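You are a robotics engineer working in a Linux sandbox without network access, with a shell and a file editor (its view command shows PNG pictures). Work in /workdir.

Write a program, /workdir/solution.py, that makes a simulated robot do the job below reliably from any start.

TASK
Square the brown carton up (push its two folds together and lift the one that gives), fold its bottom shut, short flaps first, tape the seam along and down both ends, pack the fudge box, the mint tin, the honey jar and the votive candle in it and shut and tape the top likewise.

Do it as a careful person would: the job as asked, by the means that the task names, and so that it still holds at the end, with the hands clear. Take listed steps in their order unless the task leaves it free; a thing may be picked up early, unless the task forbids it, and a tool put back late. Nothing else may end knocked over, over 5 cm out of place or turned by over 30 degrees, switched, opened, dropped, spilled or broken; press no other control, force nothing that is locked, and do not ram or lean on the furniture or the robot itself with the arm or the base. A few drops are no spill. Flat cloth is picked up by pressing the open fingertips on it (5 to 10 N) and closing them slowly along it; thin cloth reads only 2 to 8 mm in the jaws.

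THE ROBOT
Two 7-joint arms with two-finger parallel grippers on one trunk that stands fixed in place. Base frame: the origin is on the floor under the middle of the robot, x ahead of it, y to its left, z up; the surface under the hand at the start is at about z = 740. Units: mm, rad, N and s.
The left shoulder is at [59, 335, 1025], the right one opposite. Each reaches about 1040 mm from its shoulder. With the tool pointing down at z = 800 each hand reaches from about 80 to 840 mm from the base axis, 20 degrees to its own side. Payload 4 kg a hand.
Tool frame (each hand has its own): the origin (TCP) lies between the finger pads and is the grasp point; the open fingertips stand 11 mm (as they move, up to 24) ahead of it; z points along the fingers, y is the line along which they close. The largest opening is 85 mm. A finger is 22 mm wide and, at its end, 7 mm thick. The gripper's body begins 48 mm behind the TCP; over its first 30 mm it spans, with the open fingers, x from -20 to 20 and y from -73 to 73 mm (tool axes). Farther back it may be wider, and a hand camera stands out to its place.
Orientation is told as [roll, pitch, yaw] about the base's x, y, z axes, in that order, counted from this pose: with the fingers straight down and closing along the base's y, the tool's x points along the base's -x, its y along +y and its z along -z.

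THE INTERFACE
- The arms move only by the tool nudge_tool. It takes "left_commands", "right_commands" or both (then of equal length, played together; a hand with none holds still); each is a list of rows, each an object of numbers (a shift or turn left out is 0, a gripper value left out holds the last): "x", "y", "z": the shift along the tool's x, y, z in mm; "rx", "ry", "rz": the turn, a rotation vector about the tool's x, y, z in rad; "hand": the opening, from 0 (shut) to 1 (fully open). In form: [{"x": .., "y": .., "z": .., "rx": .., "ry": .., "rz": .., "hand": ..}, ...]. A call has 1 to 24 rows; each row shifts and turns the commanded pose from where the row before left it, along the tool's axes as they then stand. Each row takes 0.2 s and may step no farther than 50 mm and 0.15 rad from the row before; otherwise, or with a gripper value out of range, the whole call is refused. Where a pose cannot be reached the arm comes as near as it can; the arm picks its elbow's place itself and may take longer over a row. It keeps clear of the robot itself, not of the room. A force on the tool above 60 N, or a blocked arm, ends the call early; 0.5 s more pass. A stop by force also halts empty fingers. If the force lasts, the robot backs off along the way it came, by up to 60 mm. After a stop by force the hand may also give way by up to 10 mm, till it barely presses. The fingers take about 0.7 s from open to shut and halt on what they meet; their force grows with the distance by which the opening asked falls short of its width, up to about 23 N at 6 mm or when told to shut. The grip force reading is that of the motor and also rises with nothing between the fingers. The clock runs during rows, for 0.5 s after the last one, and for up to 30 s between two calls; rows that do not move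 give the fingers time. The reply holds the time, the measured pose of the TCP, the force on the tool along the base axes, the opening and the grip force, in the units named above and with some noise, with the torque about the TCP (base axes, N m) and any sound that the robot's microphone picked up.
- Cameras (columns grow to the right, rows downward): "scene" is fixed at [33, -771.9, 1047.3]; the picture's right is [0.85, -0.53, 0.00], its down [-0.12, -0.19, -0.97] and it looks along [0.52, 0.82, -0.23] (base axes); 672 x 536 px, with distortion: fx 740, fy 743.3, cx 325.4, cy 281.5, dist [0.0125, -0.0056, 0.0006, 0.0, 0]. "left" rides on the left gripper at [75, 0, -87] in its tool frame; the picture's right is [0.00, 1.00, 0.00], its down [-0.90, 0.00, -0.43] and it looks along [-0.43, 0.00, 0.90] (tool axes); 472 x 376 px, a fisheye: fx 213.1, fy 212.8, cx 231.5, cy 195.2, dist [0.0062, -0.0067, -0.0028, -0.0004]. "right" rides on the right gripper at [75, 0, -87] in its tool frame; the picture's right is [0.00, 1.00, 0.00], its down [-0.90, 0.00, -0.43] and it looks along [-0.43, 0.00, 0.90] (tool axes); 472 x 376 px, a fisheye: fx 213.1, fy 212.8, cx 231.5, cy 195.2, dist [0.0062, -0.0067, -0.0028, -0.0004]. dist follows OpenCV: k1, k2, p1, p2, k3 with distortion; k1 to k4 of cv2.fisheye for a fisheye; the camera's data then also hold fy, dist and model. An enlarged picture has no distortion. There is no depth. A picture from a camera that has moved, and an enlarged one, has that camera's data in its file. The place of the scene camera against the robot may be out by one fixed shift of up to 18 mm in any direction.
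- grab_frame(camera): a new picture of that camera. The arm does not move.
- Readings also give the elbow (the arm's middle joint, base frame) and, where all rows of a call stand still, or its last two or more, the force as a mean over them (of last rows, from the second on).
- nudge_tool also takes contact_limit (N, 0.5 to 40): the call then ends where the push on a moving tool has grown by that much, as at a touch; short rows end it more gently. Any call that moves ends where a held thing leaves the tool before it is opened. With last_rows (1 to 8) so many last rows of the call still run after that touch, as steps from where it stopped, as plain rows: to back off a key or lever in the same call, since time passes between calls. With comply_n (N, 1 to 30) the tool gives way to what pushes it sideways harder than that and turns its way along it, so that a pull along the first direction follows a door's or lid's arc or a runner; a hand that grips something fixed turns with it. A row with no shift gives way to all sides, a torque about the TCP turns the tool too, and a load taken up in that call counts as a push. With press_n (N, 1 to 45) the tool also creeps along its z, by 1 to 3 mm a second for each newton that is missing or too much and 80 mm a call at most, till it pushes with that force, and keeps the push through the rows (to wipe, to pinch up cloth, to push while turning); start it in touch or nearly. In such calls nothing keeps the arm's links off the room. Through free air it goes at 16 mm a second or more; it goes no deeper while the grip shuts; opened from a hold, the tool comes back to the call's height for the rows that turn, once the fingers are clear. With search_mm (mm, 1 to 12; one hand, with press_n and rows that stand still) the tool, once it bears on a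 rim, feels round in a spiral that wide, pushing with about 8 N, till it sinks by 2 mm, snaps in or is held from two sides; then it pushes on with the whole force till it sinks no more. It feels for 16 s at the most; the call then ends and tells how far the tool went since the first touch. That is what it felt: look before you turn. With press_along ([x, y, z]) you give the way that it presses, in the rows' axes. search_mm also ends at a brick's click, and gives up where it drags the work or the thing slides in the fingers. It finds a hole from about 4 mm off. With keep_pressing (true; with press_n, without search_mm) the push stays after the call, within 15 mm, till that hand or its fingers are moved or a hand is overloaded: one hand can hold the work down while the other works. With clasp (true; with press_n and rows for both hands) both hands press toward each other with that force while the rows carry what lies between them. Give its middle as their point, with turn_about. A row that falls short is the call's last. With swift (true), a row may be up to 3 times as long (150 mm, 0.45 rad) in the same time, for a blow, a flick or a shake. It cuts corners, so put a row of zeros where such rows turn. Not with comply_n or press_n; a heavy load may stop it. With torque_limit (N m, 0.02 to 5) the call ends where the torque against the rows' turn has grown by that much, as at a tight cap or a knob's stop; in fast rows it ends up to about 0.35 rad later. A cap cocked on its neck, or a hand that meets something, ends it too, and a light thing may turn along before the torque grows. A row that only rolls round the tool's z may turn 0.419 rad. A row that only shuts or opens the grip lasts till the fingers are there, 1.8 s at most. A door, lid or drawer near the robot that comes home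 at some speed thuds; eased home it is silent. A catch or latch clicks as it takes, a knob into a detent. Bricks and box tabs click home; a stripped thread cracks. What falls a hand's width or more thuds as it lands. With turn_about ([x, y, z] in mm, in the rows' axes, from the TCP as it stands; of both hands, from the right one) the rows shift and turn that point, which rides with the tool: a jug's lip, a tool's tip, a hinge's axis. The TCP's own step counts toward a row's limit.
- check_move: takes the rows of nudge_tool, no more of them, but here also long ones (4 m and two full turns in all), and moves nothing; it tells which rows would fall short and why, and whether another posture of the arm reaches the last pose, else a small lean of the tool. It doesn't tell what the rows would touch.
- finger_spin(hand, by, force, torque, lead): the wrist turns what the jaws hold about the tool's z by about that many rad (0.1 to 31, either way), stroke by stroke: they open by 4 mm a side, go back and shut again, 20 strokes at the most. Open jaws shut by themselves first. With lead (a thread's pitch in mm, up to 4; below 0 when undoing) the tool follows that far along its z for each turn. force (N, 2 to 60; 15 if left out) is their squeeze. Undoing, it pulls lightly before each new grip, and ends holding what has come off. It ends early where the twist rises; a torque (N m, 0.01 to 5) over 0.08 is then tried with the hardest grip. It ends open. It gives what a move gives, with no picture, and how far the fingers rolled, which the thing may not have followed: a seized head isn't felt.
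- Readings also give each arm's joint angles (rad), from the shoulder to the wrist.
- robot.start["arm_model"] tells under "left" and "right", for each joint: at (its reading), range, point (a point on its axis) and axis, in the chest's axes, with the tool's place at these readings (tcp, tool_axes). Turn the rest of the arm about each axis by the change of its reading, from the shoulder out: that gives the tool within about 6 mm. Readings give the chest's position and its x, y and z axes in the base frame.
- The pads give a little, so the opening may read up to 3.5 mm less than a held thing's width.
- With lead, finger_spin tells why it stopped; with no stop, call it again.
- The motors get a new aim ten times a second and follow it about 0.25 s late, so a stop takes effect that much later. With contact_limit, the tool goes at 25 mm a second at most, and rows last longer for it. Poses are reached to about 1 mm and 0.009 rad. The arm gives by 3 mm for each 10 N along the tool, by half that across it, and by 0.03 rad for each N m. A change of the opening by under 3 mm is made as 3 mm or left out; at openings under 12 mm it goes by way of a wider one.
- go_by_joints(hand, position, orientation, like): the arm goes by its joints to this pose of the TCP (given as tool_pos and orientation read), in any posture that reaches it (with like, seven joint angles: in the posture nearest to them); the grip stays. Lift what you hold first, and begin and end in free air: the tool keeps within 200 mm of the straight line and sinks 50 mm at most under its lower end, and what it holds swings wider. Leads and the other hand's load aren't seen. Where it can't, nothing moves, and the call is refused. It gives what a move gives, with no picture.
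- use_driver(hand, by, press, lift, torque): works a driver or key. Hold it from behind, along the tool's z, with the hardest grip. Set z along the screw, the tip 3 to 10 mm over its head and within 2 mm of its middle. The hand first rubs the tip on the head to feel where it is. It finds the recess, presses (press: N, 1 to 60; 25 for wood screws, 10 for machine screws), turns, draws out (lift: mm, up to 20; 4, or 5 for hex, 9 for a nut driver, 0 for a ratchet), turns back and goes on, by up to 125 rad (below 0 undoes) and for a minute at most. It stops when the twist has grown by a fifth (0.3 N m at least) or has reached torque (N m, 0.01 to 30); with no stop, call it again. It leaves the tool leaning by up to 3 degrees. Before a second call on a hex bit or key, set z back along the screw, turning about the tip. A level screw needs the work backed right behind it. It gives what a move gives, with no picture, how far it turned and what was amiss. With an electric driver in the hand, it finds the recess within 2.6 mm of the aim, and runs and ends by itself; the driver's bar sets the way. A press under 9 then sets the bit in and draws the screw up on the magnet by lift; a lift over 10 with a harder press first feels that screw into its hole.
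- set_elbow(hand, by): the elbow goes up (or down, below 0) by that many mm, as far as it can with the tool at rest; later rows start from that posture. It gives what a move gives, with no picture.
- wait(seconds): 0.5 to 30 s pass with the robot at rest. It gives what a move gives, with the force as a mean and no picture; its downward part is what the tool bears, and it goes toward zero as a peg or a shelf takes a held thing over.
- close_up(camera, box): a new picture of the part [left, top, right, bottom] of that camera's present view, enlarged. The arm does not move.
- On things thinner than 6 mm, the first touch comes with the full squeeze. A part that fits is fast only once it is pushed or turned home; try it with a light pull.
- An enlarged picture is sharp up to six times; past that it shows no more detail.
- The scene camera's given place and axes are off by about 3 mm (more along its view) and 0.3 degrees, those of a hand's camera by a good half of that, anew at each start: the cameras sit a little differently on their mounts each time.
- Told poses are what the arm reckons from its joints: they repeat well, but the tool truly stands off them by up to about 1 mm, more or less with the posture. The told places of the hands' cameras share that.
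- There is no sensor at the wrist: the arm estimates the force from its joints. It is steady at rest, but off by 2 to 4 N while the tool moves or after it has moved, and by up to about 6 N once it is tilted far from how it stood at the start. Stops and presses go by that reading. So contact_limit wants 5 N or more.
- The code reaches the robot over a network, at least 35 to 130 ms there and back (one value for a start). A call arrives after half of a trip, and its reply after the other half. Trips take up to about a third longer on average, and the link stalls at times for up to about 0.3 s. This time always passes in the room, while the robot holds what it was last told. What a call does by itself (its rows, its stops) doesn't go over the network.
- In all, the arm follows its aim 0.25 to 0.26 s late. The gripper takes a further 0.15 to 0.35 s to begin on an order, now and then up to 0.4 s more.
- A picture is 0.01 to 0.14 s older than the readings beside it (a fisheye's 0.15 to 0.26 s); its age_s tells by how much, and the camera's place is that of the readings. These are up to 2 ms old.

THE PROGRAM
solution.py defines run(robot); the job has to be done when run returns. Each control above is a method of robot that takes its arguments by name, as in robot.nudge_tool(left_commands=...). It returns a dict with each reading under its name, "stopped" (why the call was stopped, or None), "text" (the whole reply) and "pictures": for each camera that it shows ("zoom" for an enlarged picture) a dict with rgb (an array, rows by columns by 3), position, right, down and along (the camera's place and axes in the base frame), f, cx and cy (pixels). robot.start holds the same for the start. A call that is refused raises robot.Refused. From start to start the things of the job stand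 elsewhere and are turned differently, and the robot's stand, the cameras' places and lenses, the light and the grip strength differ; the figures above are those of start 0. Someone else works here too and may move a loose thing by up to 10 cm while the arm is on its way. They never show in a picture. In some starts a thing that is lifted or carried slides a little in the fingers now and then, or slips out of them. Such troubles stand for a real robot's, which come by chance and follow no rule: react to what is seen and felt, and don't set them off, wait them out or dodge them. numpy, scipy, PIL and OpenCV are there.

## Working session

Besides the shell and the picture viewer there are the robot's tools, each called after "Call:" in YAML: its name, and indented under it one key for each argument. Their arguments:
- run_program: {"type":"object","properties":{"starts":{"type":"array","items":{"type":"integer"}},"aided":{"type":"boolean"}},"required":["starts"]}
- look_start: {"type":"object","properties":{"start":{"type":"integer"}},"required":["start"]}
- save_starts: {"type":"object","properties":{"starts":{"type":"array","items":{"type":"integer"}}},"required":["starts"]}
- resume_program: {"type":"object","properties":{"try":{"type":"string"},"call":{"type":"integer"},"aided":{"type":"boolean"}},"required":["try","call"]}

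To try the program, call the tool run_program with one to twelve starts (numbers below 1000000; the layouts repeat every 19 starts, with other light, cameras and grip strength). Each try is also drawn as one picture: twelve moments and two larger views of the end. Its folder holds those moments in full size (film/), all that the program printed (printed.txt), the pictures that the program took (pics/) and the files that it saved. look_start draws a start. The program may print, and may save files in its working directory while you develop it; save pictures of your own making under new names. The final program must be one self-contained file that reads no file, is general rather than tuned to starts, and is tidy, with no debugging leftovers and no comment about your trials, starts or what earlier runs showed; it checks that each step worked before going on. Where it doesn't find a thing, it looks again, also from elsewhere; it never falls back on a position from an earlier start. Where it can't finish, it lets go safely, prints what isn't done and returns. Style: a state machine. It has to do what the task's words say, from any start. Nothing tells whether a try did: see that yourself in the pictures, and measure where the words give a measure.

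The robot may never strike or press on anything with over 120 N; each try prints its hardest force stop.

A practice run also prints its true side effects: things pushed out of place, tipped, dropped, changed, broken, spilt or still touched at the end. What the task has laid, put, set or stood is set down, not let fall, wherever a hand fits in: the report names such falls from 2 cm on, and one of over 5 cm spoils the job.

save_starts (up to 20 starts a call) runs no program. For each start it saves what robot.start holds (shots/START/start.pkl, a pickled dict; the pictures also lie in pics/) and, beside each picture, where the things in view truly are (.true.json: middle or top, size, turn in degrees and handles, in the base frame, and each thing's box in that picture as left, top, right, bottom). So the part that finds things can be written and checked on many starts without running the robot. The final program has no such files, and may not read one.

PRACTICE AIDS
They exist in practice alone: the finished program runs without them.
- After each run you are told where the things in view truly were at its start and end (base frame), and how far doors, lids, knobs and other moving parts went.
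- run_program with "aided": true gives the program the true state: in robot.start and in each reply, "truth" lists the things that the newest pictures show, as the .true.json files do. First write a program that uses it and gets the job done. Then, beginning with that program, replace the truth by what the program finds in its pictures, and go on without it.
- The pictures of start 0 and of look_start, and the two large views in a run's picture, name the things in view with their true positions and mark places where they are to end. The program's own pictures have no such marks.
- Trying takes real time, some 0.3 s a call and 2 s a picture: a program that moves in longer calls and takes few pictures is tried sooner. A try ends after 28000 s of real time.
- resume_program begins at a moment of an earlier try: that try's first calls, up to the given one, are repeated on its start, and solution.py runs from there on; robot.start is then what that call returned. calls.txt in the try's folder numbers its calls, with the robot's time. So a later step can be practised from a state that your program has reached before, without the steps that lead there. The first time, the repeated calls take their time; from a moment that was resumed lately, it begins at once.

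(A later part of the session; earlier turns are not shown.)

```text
start 214: the program ran to its end; ended at 975 s after 548 calls; force stops 0; side effects: favor candle was dropped, not set down; votive candle was let fall 19 cm into its place; picture: runs/097_start214/film.png
truly, at the start (base frame, mm): brown carton middle [417.0, -267.0, 742.0], turned -86.0 degrees; fudge box middle [464.0, -42.0, 755.0], turned 66.0 degrees; brown carton inside top [372.0, -270.0, 818.0], turned -86.0 degrees; mint tin middle [452.0, 122.0, 752.0], turned -136.0 degrees; honey jar middle [294.0, -90.0, 761.0], turned 102.0 degrees; votive candle middle [295.0, 16.0, 759.0], turned 15.0 degrees; brown carton back wall middle [427.0, -417.0, 751.0], turned to 178.0 degrees (shut 90.0, open 0.0); brown carton right wall middle [430.0, -452.0, 744.0], turned to 2.0 degrees (shut 90.0, open 0.0); brown carton back top flap middle [516.0, -411.0, 751.0], turned to 0.0 degrees (shut 90.0, open 0.0); brown carton right top flap middle [514.0, -446.0, 744.0], turned to -0.0 degrees (shut 90.0, open 0.0); brown carton back bottom flap middle [339.0, -423.0, 751.0], turned to 0.0 degrees (shut 90.0, open 0.0); brown carton right bottom flap middle [345.0, -458.0, 744.0], turned to -0.0 degrees (shut 90.0, open 0.0); green tape gun middle [454.0, -636.0, 769.0], turned 5.0 degrees; brown carton left wall middle [414.0, -232.0, 748.0], turned to 2.0 degrees (shut 90.0, open 0.0); brown carton left bottom flap middle [329.0, -238.0, 748.0], turned to 0.0 degrees (shut 90.0, open 0.0); brown carton front top flap middle [505.0, -261.0, 742.0], turned to 0.0 degrees (shut 90.0, open 0.0)
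truly, at the end (base frame, mm): brown carton middle [533.0, -244.0, 792.0], turned -90.0 degrees; green tape gun middle [462.0, -646.0, 769.0], turned 5.0 degrees; brown carton right top flap middle [454.0, -321.0, 839.0], turned to 90.1 degrees (shut 90.0, open 0.0); brown carton left top flap middle [457.0, -174.0, 837.0], turned to 92.7 degrees (shut 90.0, open 0.0); brown carton right wall middle [456.0, -359.0, 792.0], turned to 87.5 degrees (shut 90.0, open 0.0); brown carton left wall middle [456.0, -136.0, 792.0], turned to 87.5 degrees (shut 90.0, open 0.0); brown carton back top flap middle [417.0, -251.0, 843.0], turned to 90.2 degrees (shut 90.0, open 0.0); brown carton front top flap middle [494.0, -244.0, 843.0], turned to 90.3 degrees (shut 90.0, open 0.0); brown carton back wall middle [379.0, -251.0, 792.0], turned to 92.5 degrees (shut 90.0, open 0.0)
truly, parts that move: brown carton back wall turns from 90 (shut) to 0 (open) degrees: 178 at the start, 45 to 178 on the way, 92.5 at the end; brown carton right wall turns from 90 (shut) to 0 (open) degrees: 2 at the start, 2 to 135 on the way, 87.5 at the end; brown carton back top flap turns from 90 (shut) to 0 (open) degrees: 0 at the start, 0 to 90.3 on the way, 90.2 at the end; brown carton right top flap turns from 90 (shut) to 0 (open) degrees: -0 at the start, -0 to 149.5 on the way, 90.1 at the end; brown carton back bottom flap turns from 90 (shut) to 0 (open) degrees: 0 at the start, 0 to 90.4 on the way, 90 at the end; brown carton right bottom flap turns from 90 (shut) to 0 (open) degrees: -0 at the start, -0 to 152.9 on the way, 89.7 at the end; brown carton left wall turns from 90 (shut) to 0 (open) degrees: 2 at the start, 2 to 135 on the way, 87.5 at the end; brown carton left bottom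 flap turns from 90 (shut) to 0 (open) degrees: 0 at the start, 0 to 151.8 on the way, 89.7 at the end
pack (top): the fudge box slipped out of the left hand
pack (top): the votive candle slipped out of the right hand
pack (top): the votive candle is not where it was
tape (top): the tape gun slipped out of the right hand
spot_gun (top): the tape gun does not lie where it did
tape (top): the tape gun slipped out of the right hand
spot_gun (top): the tape gun does not lie where it did
The carton is packed and taped.

start 215: the program ran to its end; ended at 711 s after 362 calls; force stops 0; side effects: none; picture: runs/097_start215/film.png
truly, at the start (base frame, mm): fudge box middle [465.0, 105.0, 755.0], turned -111.0 degrees; brown carton inside top [390.0, -125.0, 818.0], turned -90.0 degrees; mint tin middle [608.0, -8.0, 752.0], turned -43.0 degrees; honey jar middle [637.0, 164.0, 761.0], turned -59.0 degrees; votive candle middle [367.0, 227.0, 759.0], turned -26.0 degrees; brown carton back top flap middle [524.0, -275.0, 751.0], turned to 0.0 degrees (shut 90.0, open 0.0); brown carton back wall middle [435.0, -275.0, 751.0], turned to 178.0 degrees (shut 90.0, open 0.0); brown carton right top flap middle [520.0, -310.0, 744.0], turned to -0.0 degrees (shut 90.0, open 0.0); brown carton right wall middle [435.0, -310.0, 744.0], turned to 2.0 degrees (shut 90.0, open 0.0); brown carton front top flap middle [524.0, -125.0, 742.0], turned to 0.0 degrees (shut 90.0, open 0.0); brown carton left top flap middle [520.0, -90.0, 748.0], turned to 0.0 degrees (shut 90.0, open 0.0); brown carton back bottom flap middle [346.0, -275.0, 751.0], turned to 0.0 degrees (shut 90.0, open 0.0); brown carton left wall middle [435.0, -90.0, 748.0], turned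 to 2.0 degrees (shut 90.0, open 0.0); brown carton right bottom flap middle [350.0, -310.0, 744.0], turned to -0.0 degrees (shut 90.0, open 0.0); brown carton front bottom flap middle [346.0, -125.0, 742.0], turned to 0.0 degrees (shut 90.0, open 0.0); brown carton left bottom flap middle [350.0, -90.0, 748.0], turned to 0.0 degrees (shut 90.0, open 0.0)
truly, at the end (base frame, mm): brown carton middle [525.0, -190.0, 792.0], turned -88.0 degrees; green tape gun middle [447.0, -548.0, 769.0], turned 10.0 degrees; brown carton right top flap middle [449.0, -270.0, 839.0], turned to 90.7 degrees (shut 90.0, open 0.0); brown carton left top flap middle [447.0, -122.0, 837.0], turned to 93.1 degrees (shut 90.0, open 0.0); brown carton right wall middle [452.0, -308.0, 792.0], turned to 87.4 degrees (shut 90.0, open 0.0); brown carton left wall middle [444.0, -84.0, 792.0], turned to 87.4 degrees (shut 90.0, open 0.0); brown carton back top flap middle [410.0, -201.0, 843.0], turned to 90.2 degrees (shut 90.0, open 0.0); brown carton front top flap middle [486.0, -191.0, 843.0], turned to 90.4 degrees (shut 90.0, open 0.0); brown carton back wall middle [371.0, -202.0, 792.0], turned to 92.6 degrees (shut 90.0, open 0.0)
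truly, parts that move: brown carton back top flap turns from 90 (shut) to 0 (open) degrees: 0 at the start, 0 to 90.4 on the way, 90.2 at the end; brown carton back wall turns from 90 (shut) to 0 (open) degrees: 178 at the start, 45 to 178 on the way, 92.6 at the end; brown carton right top flap turns from 90 (shut) to 0 (open) degrees: -0 at the start, -0 to 150.6 on the way, 90.7 at the end; brown carton right wall turns from 90 (shut) to 0 (open) degrees: 2 at the start, 2 to 135 on the way, 87.4 at the end; brown carton front top flap turns from 90 (shut) to 0 (open) degrees: 0 at the start, 0 to 90.4 on the way, 90.4 at the end; brown carton left top flap turns from 90 (shut) to 0 (open) degrees: 0 at the start, 0 to 154.5 on the way, 93.1 at the end; brown carton back bottom flap turns from 90 (shut) to 0 (open) degrees: 0 at the start, 0 to 90.4 on the way, 90 at the end; brown carton left wall turns from 90 (shut) to 0 (open) degrees: 2 at the start, 2 to 135 on the way, 87.4 at the end
The carton is packed and taped.
```

```bash
cd /workdir/dev; python3 chk.py 97; cat ../runs/097_start214/printed.txt; wc -l ../runs/097_start214/calls.txt; grep -n "def " src/d_job.py
```

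```text
pack (top): the fudge box slipped out of the left hand
pack (top): the votive candle slipped out of the right hand
pack (top): the votive candle is not where it was
tape (top): the tape gun slipped out of the right hand
spot_gun (top): the tape gun does not lie where it did
tape (top): the tape gun slipped out of the right hand
spot_gun (top): the tape gun does not lie where it did
The carton is packed and taped.
548 ../runs/097_start214/calls.txtgrep: src/d_job.py: No such file or directory
```

View /workdir/pics/m.png

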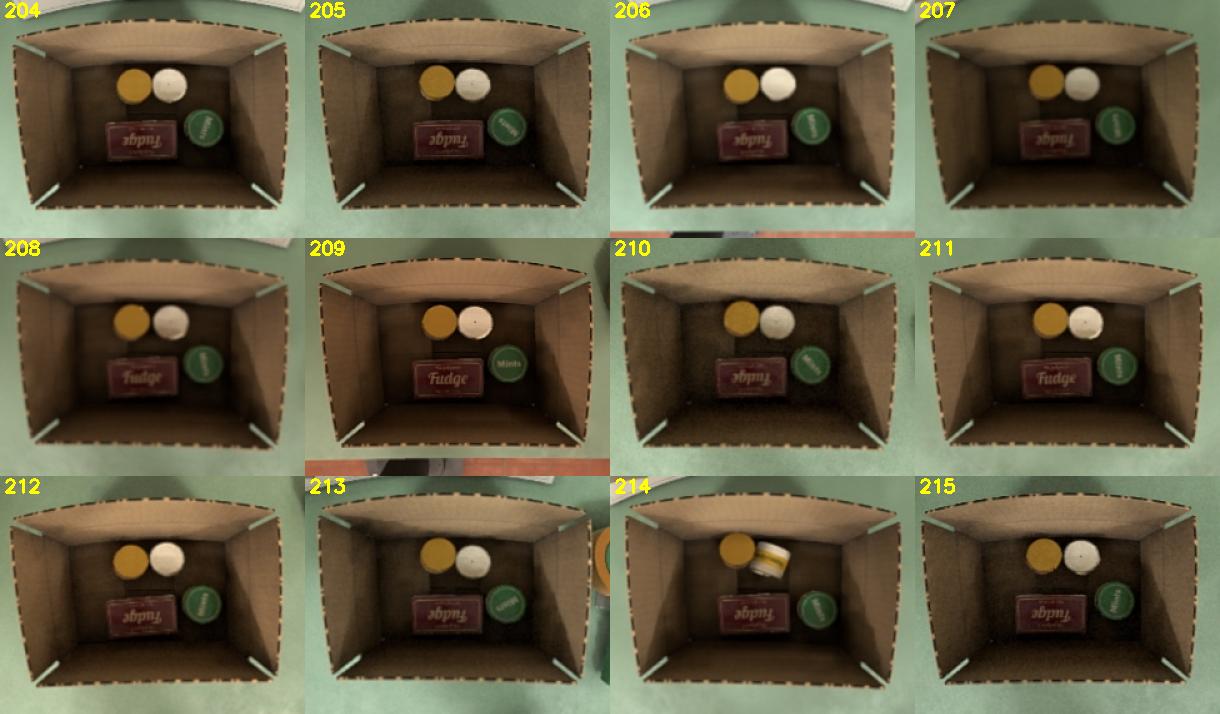

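View /workdir/pics/m2.png

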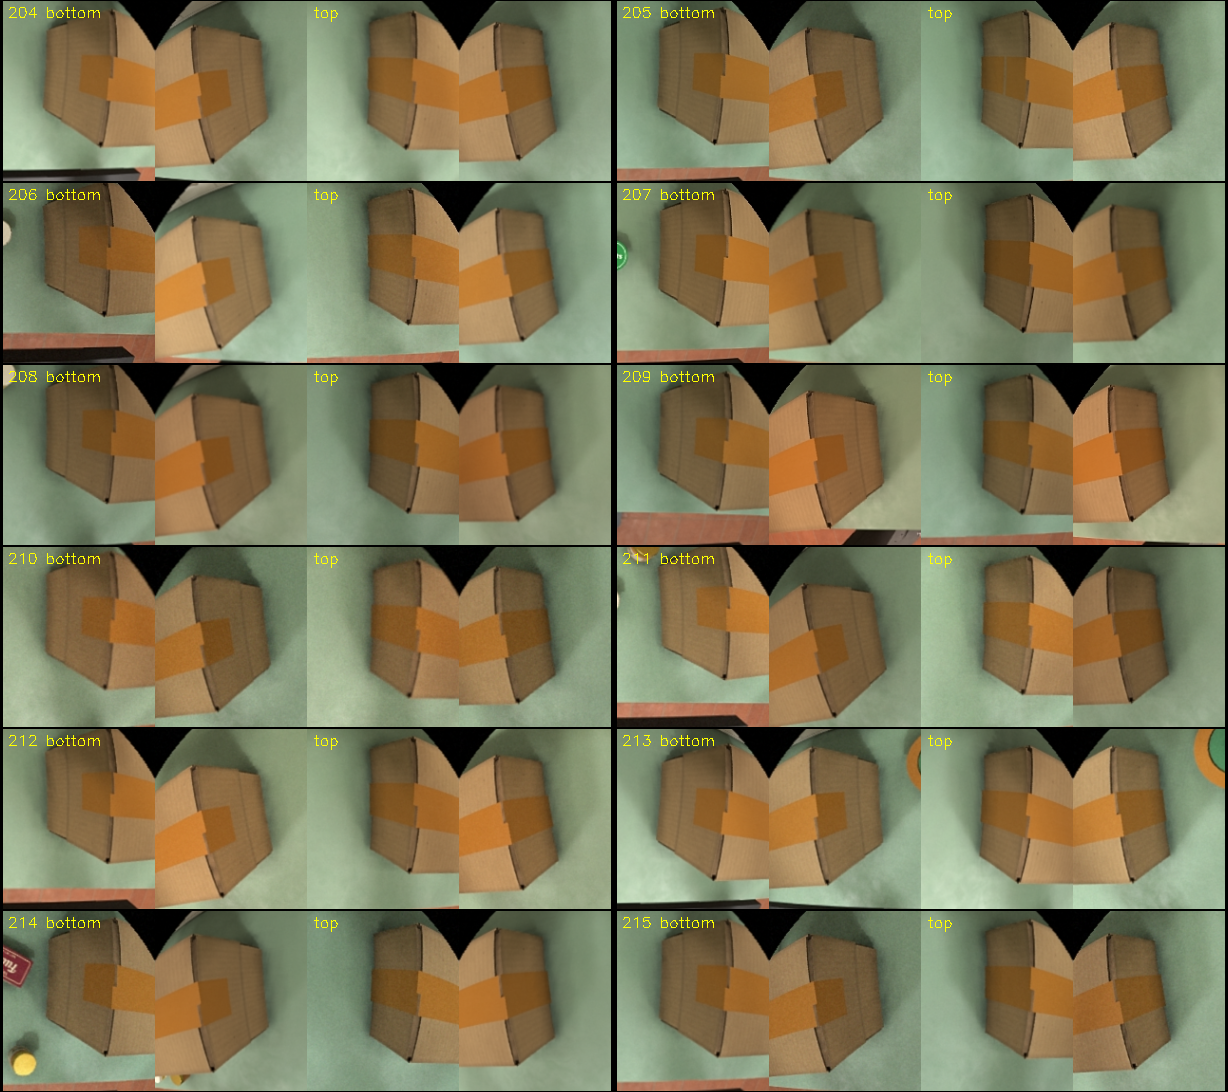

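```bash
cd /workdir; ls; ls dev | head -80; cat dev/b.py; cat dev/ed.py; grep -n "def \|^class " solution.py
```

```text
dev
pics
runs
shots
solution.py
src
src_049
src_052
src_053
src_058
src_063
src_066
src_071
src_076
src_079
src_083
src_085
src_087
src_090
src_096
start0
b.py
base.py
cam.py
chk.py
cmp.py
col.py
dbg.py
e.py
e1.py
e2.py
e3.py
e4.py
e5.py
e53.py
e6.py
e81.py
e82.py
e84.py
e87.py
e91.py
e92.py
e93.py
e94.py
e95.py
e96.py
e_73.py
e_74.py
e_75.py
e_76.py
e_77.py
e_fin.py
ed.py
el.py
emu.py
ev.py
fake.py
final_090.py
final_096.py
fk.py
fk2.py
fk3.py
fs.py
fw.py
g1.py
g2.py
g3.py
g4.py
g5.py
g6.py
kin.py
land.py
last.sh
last_pics.py
layouts.py
lg.py
lg.sh
lib.py
mk.py
mont.py
pc.py
pp.py
qs.py
sl.py
st.py
sup.py
sw.py
t.py
t1.py
t10.py
t2.py
t3.py
t4.py
t5.py
t6.py
t7.py
t8.py
t9.py
t93.py
t95.py
t96.py
import sys,base64,glob
# b.py [stop=state:end] [from=run:start:call] [final]
o=dict(a.split('=') if '=' in a else (a,1) for a in sys.argv[1:])
src=''.join(open(f).read() for f in sorted(glob.glob('/workdir/src/*.py')))
if 'final' not in o:
    blob,call=None,0
    if 'from' in o:
        r,k,c=o['from'].split(':'); call=int(c); f=glob.glob('/workdir/runs/%03d_start%s/ck_%03d_*.pkl'%(int(r),k,call))[-1]; print('resume',f.split('/')[-2:],call)
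        blob=base64.b64encode(open(f,'rb').read()).decode()
    src+='\nBLOB=%r\nCALL=%d\nSTOP=%r\nDRAW=True\nTRUTH=True\n'%(blob,call,o.get('stop'))+open('/workdir/dev/dbg.py').read()
    if 'x' in o: src+=open('/workdir/dev/'+o['x']).read()
open('/workdir/solution.py','w').write(src); compile(src,'solution.py','exec')
import re
A,B,C,D=('/workdir/src/%s.py'%n for n in('a_base','b_vision','c_motion','d_job'))
def sub(f,a,b,n=1):
    s=open(f).read(); assert s.count(a)>=1,(f,a[:60]); assert n==0 or s.count(a)==n,(s.count(a),a[:60]); open(f,'w').write(s.replace(a,b))
def between(f,a,b,new):
    s=open(f).read(); i=s.index(a); j=s.index(b,i); open(f,'w').write(s[:i]+new+s[j:])
87:class Setback(Exception):
91:class OutOfReach(Setback):
97:def vec(*values):
101:def norm(v):
105:def unit(v):
109:def sin(degrees):
113:def cos(degrees):
117:def wrap(degrees, period=360.0):
121:def heading(degrees):
125:def bearing(v):
129:def turn(axis, degrees):
133:def frame(z, x):
140:def plumb(axes):
145:def finger_length(opening):
150:def tip_at(point, axes, opening=0.0):
155:def raised(waypoint, height):
159:def lack(value, wanted):
163:class Place:
166:    def __init__(self, x, y, yaw=0.0):
172:    def values(self):
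175:    def at(self, n, t, z):
178:    def world(self, points):
181:    def local(self, points):
184:    def towards(self, other, share):
187:    def close_to(self, other, distance, angle):
194:def slab(ns, ts, zs):
198:def block(half_n, half_t, z0, z1):
202:def drum(centre, radius, z0, z1):
207:def flat_shape(x, y, yaw):
212:def tube_shape(x, y, yaw, height, skew):
219:def open_shape(end):
223:    def shape(x, y, yaw, skew=0.0):
232:def roof_shape(end):
236:    def shape(x, y, yaw, far=90.0, near=90.0):
253:def open_form(end):
257:def roof_form(end, angle):
261:def good_shape(good):
269:def laid(points, good):
274:def lying_shape(good):
287:def rested(points, rest):
293:def gun_shape(rest):
299:def handle_shape(x, y, yaw):
304:def gun_axes(droop):
309:def held_gun_shape(position, axes):
311:    def shape(x, y, z, droop):
317:def leaflet_shape(x, y, yaw):
322:def hand_balls(opening):
334:class Obstacles:
337:    def __init__(self, parts):
340:    def distance(self, points):
343:    def room(self, position, axes, opening=0.0):
350:def colour_ratios(rgb):
355:class View:
361:    def __init__(self, picture, reference, position, axes, opening, loaded=False):
383:    def table_colour(self):
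393:    def hide(self, seen, points):
396:    def project(self, points):
406:    def pixel_size(self, points):
409:    def layer(self, colour):
423:    def sample(self, colour, points):
428:    def share(self, colour, points):
434:def level_grid(centre, half_x, half_y, z, step):
439:def outline_bands(half_n, half_t, inner, gap, outer):
441:    def bands(n, t):
447:def search(views, pattern, colours, z, near, reach, yaws=(0,), step=3.0, known=None):
475:def silhouette(view, parts, spacing=3.0):
499:def edge_offsets(view, colour, points, normals, reach):
523:def fit(views, shape, values, spread, reaches=(14, 10, 6, 4, 3)):
560:def settle(views, shape, place, extra=(), least=0.5):
566:def find_carton(views, form, near, reach):
576:def carton_place(result):
580:def colours_of(good):
584:def find_good(views, good, near, reach, known=None):
597:def find_stray(views, good, near, reach, known):
604:def top_face(good):
609:def top_likeness(views, good, place):
616:def find_fallen(views, good, near):
630:def gun_likeness(view, place, rest):
639:def place_by_handle(views, near):
645:def find_gun(views, near, reach):
662:def find_leaflet(views, near, reach):
664:    def bands(n, t):
672:def slot_side(views, flat):
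674:    def darkness(side):
680:def colour_inside(view, good, carton):
688:def lies_inside(view, good, carton):
692:def taped_share(view, carton, alongs, heights):
694:    def yellow(ns):
702:class Arm:
705:    def __init__(self, start, hand):
711:    def roll(self, position, orientation):
716:    def wrist(self, position, orientation, *_):
720:    def bend(self, position, orientation, *_):
728:    def strain(self, waypoints):
734:    def eased(self, waypoint):
741:class Leg:
744:    def __init__(self, start, end):
753:    def angle(self):
756:    def pose(self, share):
761:class Hands:
764:    def __init__(self, robot):
773:    def pose(self, hand):
777:    def opening(self, hand):
780:    def force(self, hand):
784:    def tare(self, hand):
787:    def true_up(self, *hands):
795:    def wait(self, seconds):
798:    def take(self, reading):
802:    def heard(self, sound):
805:    def view(self, hand, picture):
810:    def look(self, *hands):
814:    def grip(self, hand, opening):
818:    def joints(self, hand):
821:    def astray(self, hand):
825:    def go_by_joints(self, hand, position, orientation):
832:    def elbow_to(self, hand, height=math.inf):
843:    def eased(self, hand, waypoint):
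846:    def strain(self, pairs):
849:    def shifted(self, hand, shift, *opening):
852:    def both(self, pairs, **options):
856:    def reach(self, pair):
865:    def go(self, left=(), right=(), step=48.0, spin=8.3, touch=None):
880:    def legs(self, hand, way):
897:    def rows(self, hand, poses):
909:    def play(self, poses, touch):
934:    def check_loads(self):
941:def above(point, distance, yaw=0.0, opening=FULL_OPENING):
947:def clasp(point, along, gap, camera, slant):
969:class Job:
975:    def __init__(self, robot):
986:    def run(self):
1000:    def tick(self, step):
1004:    def let_go(self, cause):
1026:    def rise(self, hand):
1044:    def surroundings(self, without=None):
1055:    def all_but(self, thing):
1059:    def parked(self, hand):
1063:    def aside(self, hand):
1067:    def untwist(self, hand):
1081:    def look_down(self, point, distance):
1093:    def overviews(self):
1102:    def locate(self, form):
1114:    def see_carton(self, hand, form):
1125:    def at_station(self):
1128:    def locate_at_station(self, form):
1135:    def glance(self, form):
1142:    def survey(self):
1165:    def reassess(self):
1182:    def choose_station(self, views):
1192:        def cost(place):
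1193:            def gap(points, half_n=HALF_WIDTH):
1203:    def fold_fingers(self, stance, lifted, backed, lift_lean=4.0, back_lean=0.0):
1216:    def beside_folds(self, stance, height):
1219:    def bending_fingers(self, stance, bend):
1231:    def choose_stance(self):
1235:        def cost(stance):
1242:    def square_up(self):
1271:    def check_squeeze(self):
1276:    def squeeze(self, pair_at):
1282:    def carry(self, form, height, slant):
1286:        def pitched(pitch, gap, share=0.0, lift=0.0):
1290:        def cost(pitch):
1302:    def stand_up(self):
1314:        def pair_at(gap, angle=0.0, lift=0.0):
1330:    def turn_over(self):
1335:        def pair_at(gap, z, angle=0.0, slant=22.0):
1353:    def check_open(self):
1360:    def flap_finger(self, hinge, inward, axes, angle, radius, clear):
1366:    def fold_short(self):
1372:        def finger(side, angle, clear):
1377:        def pair_at(angle, clear=0.0, lift=0.0):
1390:    def fold_long(self):
1396:        def finger(side, angle, clear):
1401:        def pair_at(angle, clear=0.0, lift=0.0):
1418:    def gun_grasp(self, swing=0.0, lift=0.0):
1425:    def gun_carried(self):
1428:    def swing_gun_clear(self):
1433:    def over_gun(self, lift):
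1436:    def spot_gun(self):
1451:    def seek_gun(self):
1466:    def topple_gun(self):
1474:        def pose(place, angle=0.0, back=0.0):
1490:    def handle_grasp(self, facing):
1494:        def pose(tilt, lean):
1498:        def cost(angles):
1502:    def high_over(self, pose, lift):
1505:    def flip_gun(self):
1517:    def feel_down(self, hand, waypoint, where):
1522:    def shut_on_gun(self):
1530:    def take_gun(self):
1542:    def untwist_loaded(self):
1552:    def tip_gun(self):
1556:        def finger(droop, clear=0.0):
1567:    def carry_gun(self):
1573:    def return_gun(self):
1593:    def roller_at(self, along, height, pitch):
1599:    def measure_gun(self):
1617:    def holding_flaps(self, along, height, opening):
1623:    def bracing(self, height):
1633:    def lay_tape(self):
1638:        def roll(rows, **options):
1642:        def bear(row, way, force):
1650:        def check_free():
1700:    def tape(self):
1715:    def stand_back(self):
1719:    def check_tape(self):
1739:    def grip_height(self, good):
1743:    def leaning(self, good, camera):
1747:    def pick_pose(self, good, yaw):
1750:    def place_pose(self, good, lift):
1758:    def room_to_pick(self, good, things, yaw):
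1762:    def choose_grasp(self, good):
1767:        def cost(grasp):
1776:    def make_way(self, hand):
1782:    def approach(self, good):
1801:    def pick(self, good):
1817:    def lift_good(self, hand, good, pose):
1826:    def drag_good(self):
1831:        def pose(yaw, distance, lift):
1835:        def cost(drag):
1854:    def set_down(self, hand, pose):
1864:    def next_good(self):
1867:    def seek_good(self):
1889:    def look_round(self, place, things):
1903:    def plan_righting(self, good, start, things):
1907:        def moves(facing, spot):
1908:            def pose(place, lean, height):
1914:        def cost(plan):
1926:    def right_good(self):
1947:    def pack(self):
1974:    def finish(self):
1979:def run(robot):
```

```bash
cd /workdir; sed -n 1736,1982p solution.py
```

```text
    # ------------------------------------------------------------ packing

    def grip_height(self, good):
        """How high over a good's foot the TCP holds it."""
        return max(good.height - 28, 4) + (4 if good.length else 0) + finger_length(good.width)

    def leaning(self, good, camera):
        """The hand's axes at a good: it leans to the camera's side or away, as it will in the carton."""
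        return frame(-Z * cos(good.lean) + np.sign(good.slot[1]) * camera * sin(good.lean), camera)

    def pick_pose(self, good, yaw):
        return self.goods[good.name].at(0, 0, TABLE + self.grip_height(good)), self.leaning(good, heading(yaw))

    def place_pose(self, good, lift):
        """The pose with the good that high over its slot; higher up it is over the carton's middle."""
        carton, (across, along), share = self.carton, good.slot, np.clip((170 - lift) / 120, 0, 1)
        tilt = good.tilt * share
        height = 1.5 * BOARD + lift + self.grip_height(good) * cos(tilt) + good.width / 2 * sin(abs(tilt))
        return (carton.at(across * share, along, TABLE + height),
                turn(carton.t, -tilt) @ self.leaning(good, -np.sign(along) * carton.t))

    def room_to_pick(self, good, things, yaw):
        pose = self.pick_pose(good, yaw)
        return min(things.room(*raised(pose, z), good.width + 22) for z in (0, 40, 80, 120))

    def choose_grasp(self, good):
        """The hand and the yaw with the most room about the good, within reach and unlike those that missed."""
        things, place = self.all_but(good), self.goods[good.name]
        inside = [self.place_pose(good, lift) for lift in (50, CARRY_LIFT)]

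        def cost(grasp):
            arm, pose = self.hands.arms[grasp[0]], self.pick_pose(good, grasp[1])
            strain = arm.strain([pose, raised(pose, CARRY_LIFT), *inside])
            roll = abs(arm.roll(*pose) - arm.middle_roll)
            misses = sum(abs(wrap(grasp[1] - yaw)) < 50 for yaw in self.missed)
            return (lack(self.room_to_pick(good, things, grasp[1]), 15) + 2 * strain + 5 * misses
                    + roll / 25 + lack(150, roll) / 3 - SIDE[grasp[0]])
        return min(product(HANDS, (place.yaw, place.yaw + 180) if good.length else range(0, 360, 15)), key=cost)

    def make_way(self, hand):
        """Lift both hands over the open carton, and take the other one aside."""
        hands, other = self.hands, HANDS[hand == "left"]
        hands.both([[hands.shifted(h, Z * lack(hands.aim[h][0][2], TABLE + CARRY_LIFT + 20)) for h in HANDS]])
        hands.go(**{other: [self.aside(other)]})

    def approach(self, good):
        """Bring a hand over the good till it is seen where it is expected; gives the hand and its yaw."""
        hands = self.hands
        for _ in range(4):
            hand, yaw = self.choose_grasp(good)
            pose = (*self.pick_pose(good, yaw), FULL_OPENING)
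            room = self.room_to_pick(good, self.all_but(good), yaw)
            self.make_way(hand)
            hands.go(**{hand: [raised(pose, CARRY_LIFT), raised(pose, 100 if room > LEAST_ROOM else CARRY_LIFT)]})
            before = self.goods.pop(good.name)
            place = find_good(hands.look(hand), good, before, 170, self.all_but(good))
            if not place:
                self.missed.append(yaw)
                raise Setback(f"the {good.name} is not where it was")
            self.goods[good.name] = place
            if place.close_to(before, 15, 15 if good.length else 90):
                return hand, yaw + wrap(place.yaw - yaw, 180) if good.length else yaw
        raise Setback(f"the {good.name} is not seen twice in one place")

    def pick(self, good):
        """Take the good from the table; gives the hand that holds it."""
        hands, (hand, yaw) = self.hands, self.approach(good)
        if self.room_to_pick(good, self.all_but(good), yaw) < LEAST_ROOM:
            self.resume = "drag_good"
            raise Setback(f"the {good.name} cannot be grasped where it lies")
        self.missed.append(yaw)
        place, pose = self.goods[good.name], self.pick_pose(good, yaw)
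        for lift in (45, 0):
            self.feel_down(hand, (*raised(pose, lift), good.width + 22), "at the " + good.name)
            result = settle(hands.look(hand), good_shape(good), place, least=LEAST_SUPPORT)
            if not result or not place.close_to(Place(*result.values), 10, 8 if good.length else 90):
                raise Setback(f"the {good.name} has been moved")
        self.lift_good(hand, good, pose)
        return hand

    def lift_good(self, hand, good, pose):
        hands = self.hands
        hands.grip(hand, 0)
        if abs(hands.opening(hand) - good.width) > 5:
            hands.grip(hand, good.width + 22)
            raise Setback(f"the fingers did not shut on the {good.name}")
        hands.load[hand], self.lifted_from, self.missed = good.name, pose, []
        hands.go(**{hand: [raised(pose, 40), raised(pose, CARRY_LIFT)]}, step=35)

    def drag_good(self):
        """With a fingertip on its top, draw the next good to where there is room to grasp it."""
        hands, good, self.resume, self.missed = self.hands, self.next_good(), "pack", []
        things, top = self.all_but(good), self.goods[good.name].at(0, 0, TABLE + good.height)

        def pose(yaw, distance, lift):
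            away = heading(yaw)
            return tip_at(top + away * distance + Z * lift, frame(-Z * cos(28) - away * sin(28), away))

        def cost(drag):
            arm, yaw = hands.arms[drag[0]], drag[1]
            way = [pose(yaw, distance, lift) for distance, lift in ((0, 200), (0, 100), (0, 5), (DRAG, 5))]
            goal = top + heading(yaw) * DRAG - Z * good.height / 2
            return (5 * lack(min(things.room(*waypoint) for waypoint in way), 10) + 2 * arm.strain(way)
                    + lack(things.distance(goal[None])[0], 100) + 2 * lack(goal[0], NEAR_EDGE + 80)
                    + lack(150, abs(arm.roll(*way[2][:2]) - arm.middle_roll)))
        hand, yaw = min(product(HANDS, range(0, 360, 15)), key=cost)
        self.make_way(hand)
        hands.go(**{hand: [hands.eased(hand, pose(yaw, 0, 200)), pose(yaw, 0, 75)]})
        hands.true_up()
        if hands.go(**{hand: [pose(yaw, 0, -6)]}, touch=6):
            raise Setback(f"the finger has not met the {good.name}")
        lift = hands.aim[hand][0][2] - pose(yaw, 0, 0)[0][2] - 2.5
        hands.go(**{hand: [pose(yaw, 0, lift), pose(yaw, DRAG, lift)]}, step=8)
        hands.go(**{hand: [pose(yaw, DRAG, 100)]})
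        self.goods[good.name] = Place(*(top + heading(yaw) * DRAG)[:2], self.goods[good.name].yaw)
        return "pack"

    def set_down(self, hand, pose):
        """Set the good in the hand down on the table."""
        hands = self.hands
        hands.go(**{hand: [raised(pose, CARRY_LIFT), raised(pose, 70)]})
        hands.true_up(hand)
        hands.go(**{hand: [pose]}, touch=9)
        hands.load[hand] = self.lifted_from = None
        hands.grip(hand, hands.opening(hand) + 22)
        hands.go(**{hand: [raised(pose, CARRY_LIFT)]})

    def next_good(self):
        return next((good for good in GOODS if "pack the " + good.name not in self.done), None)

    def seek_good(self):
        """Look for the next good all over the table, then in the carton, and then as one that has fallen over."""
        good, near, views = self.next_good(), Place(470, self.carton.y + 150), []
        for fresh in self.overviews():
            views += fresh
            place = find_good(fresh, good, near, 500, self.all_but(good))
            if place:
                self.goods[good.name] = place
                return "right_good"
        self.locate(open_form("top"))
        if lies_inside(self.hands.look("right")[0], good, self.carton):
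            self.tick("pack the " + good.name)
            return "pack"
        for other in GOODS[GOODS.index(good) + 1:]:
            before = self.goods[other.name]
            self.goods[other.name] = find_good(views, other, before, 130, self.all_but(other)) or before
        place = None if good.length else find_stray(views, good, near, 500, self.all_but(good))
        if not place:
            raise Setback(f"the {good.name} is not found")
        self.goods[good.name] = place
        return "right_good"

    def look_round(self, place, things):
        """Pictures of a place from four sides, from as low as there is room."""
        hands, hand = self.hands, "left" if place.y > self.carton.y else "right"
        points = [place.foot + vec(30, 0, TABLE) + 110 * heading(yaw) for yaw in range(0, 360, 45)]
        rings = [[hands.eased(hand, above(point, distance)) for point in points] for distance in (200, 260, 320, 380)]
        ring = next((ring for ring in rings if min(things.room(*pose) for pose in ring) > 20), rings[-1])
        self.make_way(hand)
        views = []
        for way in ([rings[-1][0], ring[0]], ring[1:3], ring[3:5], ring[5:7]):
            hands.go(**{hand: way})
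            views += hands.look(hand)
        hands.go(**{hand: [rings[-1][6]]})
        return views

    def plan_righting(self, good, start, things):
        """The hand and its moves (from, to) that give a fallen good a quarter turn, elsewhere if need be."""
        back = finger_length(good.width) - (good.height / 2 - 11) / cos(45)

        def moves(facing, spot):
            def pose(place, lean, height):
                axes = turn(place.t, lean) @ frame(-Z, facing * place.n)
                return place.at(0, 0, TABLE + height / 2) - back * axes[:, 2], axes
            carry = [(pose(start, 0, good.width), pose(spot, 0, good.width))] if spot is not start else []
            return carry + [(pose(spot, 45, good.width), pose(spot, -45, good.height))]

        def cost(plan):
            arm, poses = self.hands.arms[plan[0]], [pose for move in moves(*plan[1:]) for pose in move]
            way = [raised(pose, lift) for pose in poses for lift in (0, CARRY_LIFT / 2, CARRY_LIFT)]
            roll = max(abs(arm.roll(position, plumb(axes)) - arm.middle_roll) for position, axes in poses)
            from_trunk = min(norm((arm.shoulder + arm.wrist(*pose))[:2]) for pose in way)
            return (2 * arm.strain(way) + 2 * lack(min(things.room(*pose, good.width + 22) for pose in way), 12)
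                    + lack(things.distance(plan[2].at(0, 0, TABLE + 40)[None])[0], 65) / 2 + lack(from_trunk, 280)
                    + lack(120, roll) / 3 + 3 * len(poses) + norm(plan[2].foot - start.foot) / 100)
        spots = [Place(*values) for values in product((370, 450, 530), (60, 180, 300), range(0, 360, 45))]
        hand, facing, spot = min(product(HANDS, (1, -1), [start, *spots]), key=cost)
        return hand, moves(facing, spot), spot

    def right_good(self):
        """Stand the next good up if it has fallen over; one that is upside down first comes to lie on its side."""
        hands, good, self.lifted_from = self.hands, self.next_good(), None
        self.resume = "drag_good" if len(self.missed) > 2 else "pack"
        things, rough = self.all_but(good), self.goods[good.name]
        start = not good.length and find_fallen(self.look_round(rough, things), good, rough)
        if not start:
            return self.resume
        self.resume = "pack"
        del self.goods[good.name]
        hand, moves, spot = self.plan_righting(good, start, things)
        self.make_way(hand)
        for pose, goal in moves:
            hands.go(**{hand: [hands.eased(hand, (pose[0] + Z * 280, plumb(pose[1]), good.width + 22)),
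                               raised(pose, CARRY_LIFT), raised(pose, 70)]})
            self.feel_down(hand, pose, "at the fallen " + good.name)
            self.lift_good(hand, good, pose)
            self.set_down(hand, goal)
        self.goods[good.name] = spot
        return "pack"

    def pack(self):
        """Put the next good into the carton. One that has been lifted and not set down again has fallen."""
        hands, good = self.hands, self.next_good()
        if not good:
            return "fold_short"
        if good.name not in self.goods:
            return "seek_good"
        if self.lifted_from:
            self.approach(good)
        if self.lifted_from or len(self.missed) > 2:
            return "right_good"
        hand = self.pick(good)
        self.see_carton(hand, open_form("top"))
        way = [self.place_pose(good, lift) for lift in (CARRY_LIFT, 170, 50, 1)]
        hands.go(**{hand: way[:1]})
        hands.true_up()
        if not hands.go(**{hand: way[1:]}, touch=9) and hands.aim[hand][0][2] > way[-1][0][2] + 18:
            raise Setback(f"the {good.name} met something on its way into the carton")
        hands.load[hand] = self.lifted_from = None
        del self.goods[good.name]
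        hands.grip(hand, good.width + 8)
        hands.go(**{hand: way[-2::-1]}, step=30)
        if not lies_inside(self.see_carton(hand, open_form("top")), good, self.carton):
            raise Setback(f"the {good.name} is not seen in the carton")
        self.tick("pack the " + good.name)
        return "pack"

    def finish(self):
        self.hands.both([[self.parked(hand) for hand in HANDS]])
        return None


def run(robot):
    Job(robot).run()
```

```bash
cd /workdir; sed -n 60,96p solution.py; sed -n 160,286p solution.py; sed -n 320,348p solution.py; sed -n 576,630p solution.py; sed -n 678,692p solution.py
```

```text
# lowest fold lies, how far the backing finger reaches past its fold, and both fingers' leans.
Bend = namedtuple("Bend", "opened rolled squeeze hinge overlap back_lean lift_lean")
LIFTING = ((8, 8, 14, -35, 0, 0, 4), (12, 12, 10, -35, 0, 0, 4), (20, 20, 6, -37, 0, 0, 4))
OPENING = ((25, 12, 6, -45, 0, 0, 4), (30, 0, 5, -55, 0, 0, 4), (45, 0, 4, -65, 2, 8, 4),
           (60, 0, 4, -75, 6, 16, 6), (75, 0, 4, -75, 12, 20, 14), (90, 2, 4, -75, 20, 22, 28),
           (105, 15, 4, -75, 20, 20, 32), (120, 30, 4, -75, 20, 18, 32), (130, 40, 4, -75, 20, 15, 32),
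           (135, 45, 7, -75, 20, 15, 32))
EASING = ((120, 30, 3, -75, 20, 18, 32), (105, 15, 2, -75, 20, 20, 32), (90, 3, 0, -75, 20, 22, 30),
          (75, 3, -3, -75, 20, 22, 25))

# A colour is a stretch in (log R/G, log G/B) relative to the table's, a radius about it,
# and a range of log brightness.
COLOURS = {
    "table": ((0.0, 0.0), (0.02, 0.02), 0.10, (-1.6, 1.0)),
    "card": ((0.36, 0.12), (0.54, 0.55), 0.14, (-2.0, 1.0)),
    "tape": ((0.54, 0.58), (0.64, 0.90), 0.20, (-1.6, 1.0)),
    "handle": ((-0.28, 0.15), (-0.42, 0.24), 0.16, (-1.6, 0.3)),
    "rubber": ((0.15, -0.20), (0.20, -0.05), 0.25, (-4.0, -0.8)),
    "paper": ((0.16, -0.16), (0.22, -0.07), 0.12, (-0.4, 1.0)),
    "fudge box": ((0.45, -0.10), (1.30, -0.18), 0.18, (-2.0, 0.5)),
    "mint tin": ((-0.25, 0.27), (-1.20, 0.58), 0.22, (-1.4, 0.6)),
    "bare tin": ((0.11, -0.22), (0.20, -0.05), 0.14, (-0.5, 1.0)),
    "honey jar": ((0.36, 0.65), (0.44, 1.00), 0.20, (-1.4, 0.6)),
    "votive candle": ((0.17, -0.14), (0.23, -0.03), 0.12, (-0.1, 1.0)),
}


class Setback(Exception):
    """A step did not work."""


class OutOfReach(Setback):
    """An arm fell short of its waypoint."""


# ---------------------------------------------------------------- geometry

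    return np.maximum(0.0, wanted - value)


class Place:
    """A spot on the table, with the axes n (at the yaw) and t (to the left of n)."""

    def __init__(self, x, y, yaw=0.0):
        self.x, self.y, self.yaw = float(x), float(y), float(yaw)
        self.n, self.t = heading(yaw), heading(yaw + 90)
        self.foot = vec(x, y, 0)

    @property
    def values(self):
        return self.x, self.y, self.yaw

    def at(self, n, t, z):
        return self.foot + self.n * n + self.t * t + Z * z

    def world(self, points):
        return self.foot + np.asarray(points, float) @ np.array([self.n, self.t, Z])

    def local(self, points):
        return (points - self.foot) @ np.column_stack([self.n, self.t, Z])

    def towards(self, other, share):
        return Place(*(a + (b - a) * share for a, b in zip(self.values, other.values)))

    def close_to(self, other, distance, angle):
        return norm(self.foot - other.foot) <= distance and abs(wrap(self.yaw - other.yaw, 180)) <= angle


# ---------------------------------------------------------------- shapes
# A shape is a function of (x, y, yaw, ...) that gives convex parts as (points, colour).

def slab(ns, ts, zs):
    return np.array([(n, t, z) for n in ns for t in ts for z in zs], float)


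def block(half_n, half_t, z0, z1):
    return slab((-half_n, half_n), (-half_t, half_t), (z0, z1))


def drum(centre, radius, z0, z1):
    return np.array([centre + heading(a) * radius + Z * z
                     for a in range(0, 360, 10) for z in (z0, z1)])


def flat_shape(x, y, yaw):
    return [(Place(x, y, yaw).world(block(half_n, half_t, TABLE, TABLE + FLAT_THICKNESS)), "card")
            for half_n, half_t in ((HALF_TUBE, FLAT_HALF_LENGTH - 3), (HALF_TUBE - FLAP, FLAT_HALF_LENGTH))]


def tube_shape(x, y, yaw, height, skew):
    """The squared carton on its side; the place is that of its upper face."""
    points = block(HALF_TUBE, HALF_LENGTH, TABLE, TABLE + height)
    points[:, 1] += (TABLE + height - points[:, 2]) * sin(skew)
    return [(Place(x, y, yaw).world(points), "card")]


def open_shape(end):
    """The standing carton with all four upper flaps up."""
    rim = TOP[end] + FLAP - BOARD

    def shape(x, y, yaw, skew=0.0):
        points = np.vstack([block(HALF_WIDTH, HALF_LENGTH, TABLE, TOP[end] - 2 * BOARD),
                            block(HALF_WIDTH, HALF_LENGTH - 6, rim, rim),
                            block(HALF_WIDTH - 6, HALF_LENGTH, rim - BOARD, rim - BOARD)])
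        points[:, 1] += points[:, 0] * sin(skew)
        return [(Place(x, y, yaw).world(points), "card")]
    return shape


def roof_shape(end):
    """The standing carton with its short flaps down and its long flaps at two angles."""
    hinge = TOP[end] - BOARD

    def shape(x, y, yaw, far=90.0, near=90.0):
        parts = [block(HALF_WIDTH, HALF_LENGTH, TABLE, hinge - 1)]
        for side, angle in ((1, far), (-1, near)):
            parts.append(np.array([
                (side * (HALF_WIDTH - BOARD - r * sin(angle) + d * cos(angle)), t,
                 hinge + r * cos(angle) + d * sin(angle))
                for r in (0, FLAP) for d in (0, BOARD) for t in (3.5 - HALF_LENGTH, HALF_LENGTH - 3.5)]))
        return [(Place(x, y, yaw).world(part), "card") for part in parts]
    return shape


# A form of the carton: its shape, that shape's further values, and its outline from above.
Form = namedtuple("Form", "name shape extra half_sizes level")
FLAT = Form("flat", flat_shape, (), (HALF_TUBE, FLAT_HALF_LENGTH), TABLE + FLAT_THICKNESS)
TUBE = Form("squared up", tube_shape, (2 * HALF_WIDTH, 0.0), (HALF_TUBE, HALF_LENGTH), TABLE + 2 * HALF_WIDTH)


def open_form(end):
    return Form("open", open_shape(end), (0.0,), (HALF_WIDTH, HALF_LENGTH), TOP[end] + FLAP - BOARD)


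def roof_form(end, angle):
    return Form("folded", roof_shape(end), (angle, angle), (HALF_WIDTH, HALF_LENGTH), TOP[end])


def good_shape(good):
    if good.length:
        points = block(good.length / 2, good.width / 2, TABLE, TABLE + good.height)
    else:
        points = drum(0 * X, good.width / 2, TABLE + good.shiny, TABLE + good.height)
    return lambda x, y, yaw=0.0: [(Place(x, y, yaw).world(points), "not table")]


def laid(points, good):
    """Points about a round good's middle, in the frame of the place where it lies with its top towards n."""
    return points @ turn(Y, 90).T + Z * (TABLE + good.width / 2)


def lying_shape(good):
    points = laid(drum(0 * X, good.width / 2, -good.height / 2, good.height / 2), good)
    return lambda x, y, yaw: [(Place(x, y, yaw).world(points), "not table")]


GUN_PARTS = ((drum(GUN_ROLL, 54, -24, 24), "tape"),
             (slab((-153, -22), (-27, -7), (-16, 16)), "handle"),
             (drum(GUN_ROLLER, 12, -27, 27), "rubber"))
HELD_GUN_PARTS = ((np.vstack([GUN_PARTS[0][0], drum(GUN_ROLLER, 12, -24, 24)]), "tape"), GUN_PARTS[1])
GUN_PLATE = np.array([(n, t, z) for n, t in ((-40, 21), (66, 21), (148, -47), (140, -57), (-40, -35))
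                      for z in (-29, -25)], float)




def hand_balls(opening):
    """Balls (x, y, z, radius) in the tool's frame that hold the hand and its wrist."""
    half, end = opening / 2, finger_length(opening)
    balls = [(0, 0, -90, 45), (0, 0, -140, 45), (0, 0, -200, 48), (0, 0, -260, 50), (0, 0, -309, 55),
             (78, 0, -90, 22), (-42, 0, -110, 22)]
    for s in (1, -1):
        balls += [(0, s * (half + 3), end - 11, 11), (0, s * (half + 6), end - 30, 13),
                  (0, s * (half * 0.6 + 22), -40, 18), (0, s * (41 + half * 0.3), -72, 20),
                  (60, s * 25, -165, 25)]
    return np.array(balls, float)


class Obstacles:
    """Convex parts to keep a hand clear of."""

    def __init__(self, parts):
        self.faces = [np.unique(ConvexHull(points).equations.round(4), axis=0) for points, _ in parts]

    def distance(self, points):
        return np.min([(points @ f[:, :3].T + f[:, 3]).max(axis=1) for f in self.faces], axis=0)

    def room(self, position, axes, opening=0.0):
        balls = hand_balls(opening)
        return float((self.distance(position + balls[:, :3] @ axes.T) - balls[:, 3]).min())


# ---------------------------------------------------------------- vision
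def carton_place(result):
    return Place(*result.values[:2], wrap(result.values[2], 180))


def colours_of(good):
    return [good.name, UNDERSIDES[good.name]] if good.name in UNDERSIDES else [good.name]


def find_good(views, good, near, reach, known=None):
    """The good's place. Once the other things are known, it is also looked for upside down."""
    half = good.width / 2
    sizes, yaws = ((good.length / 2, half), range(-90, 90, 10)) if good.length else ((half, None), (0,))
    for colour in colours_of(good) if known else [good.name]:
        score, place, view = search(views, outline_bands(*sizes, 60, 5, 12), (colour, "table"),
                                    TABLE + good.height, near.foot, reach, yaws, known=known)
        result = score > 0.25 and settle([view], good_shape(good), place, least=LEAST_SUPPORT)
        if result and not (known and known.distance(vec(*result.values[:2], TABLE + good.height)[None])[0] < 6):
            return Place(*result.values)
    return None


def find_stray(views, good, near, reach, known):
    """The rough place of a thing of a round good's size and of any colour, off the known things."""
    score, place, _ = search(views, outline_bands(good.height / 2, None, 60, 20, 12), ("not table", "table"),
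                             TABLE + good.width / 2, near.foot, reach, known=known)
    return place if score > 0.5 else None


def top_face(good):
    """Points on a round good's top, about its middle."""
    return np.vstack([drum(0 * X, radius, good.height / 2, good.height / 2) for radius in (6, 12, 18)])


def top_likeness(views, good, place):
    """How well a lying good's face towards n has the colour of its top; a half if no view is on that face."""
    face = place.world(laid(top_face(good), good))
    shares = [view.share(good.name, face) for view in views if unit(view.eye - face.mean(axis=0)) @ place.n > 0.2]
    return min(1.0, 4 * np.mean(shares)) if shares else 0.5


def find_fallen(views, good, near):
    """The place of a round good that lies with its top towards n or that stands on its top; else None."""
    standing = fit(views, good_shape(good), near.values, (30, 30, 15))
    fits = [fit(views, lying_shape(good), (near.x, near.y, yaw), (30, 30, 15)) for yaw in range(0, 180, 45)]
    lying = max(fits, key=lambda result: result.support)
    if lying.support > max(standing.support, LEAST_SUPPORT):
        ends = [Place(*lying.values + (0, 0, angle)) for angle in (0, 180)]
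        return max(ends, key=partial(top_likeness, views, good))
    place = Place(*standing.values)
    face = place.at(0, 0, TABLE + good.height / 2) + top_face(good)
    known = max(view.share(colour, face) for view in views for colour in colours_of(good)) > 0.3
    return place if standing.support > LEAST_SUPPORT and not known else None


def gun_likeness(view, place, rest):


def colour_inside(view, good, carton):
    """The greatest share of the good's colour in a patch of its size over the carton's floor."""
    grid = carton.world(slab(range(-60, 61, 2), range(-96, 97, 2), (TABLE + BOARD + good.height,)))
    grid = grid.reshape(61, -1, 3)
    return max(cv2.blur(view.sample(colour, grid) * view.sample("seen", grid), (15, 15)).max()
               for colour in colours_of(good))


def lies_inside(view, good, carton):
    return colour_inside(view, good, carton) > 0.25


def taped_share(view, carton, alongs, heights):
```

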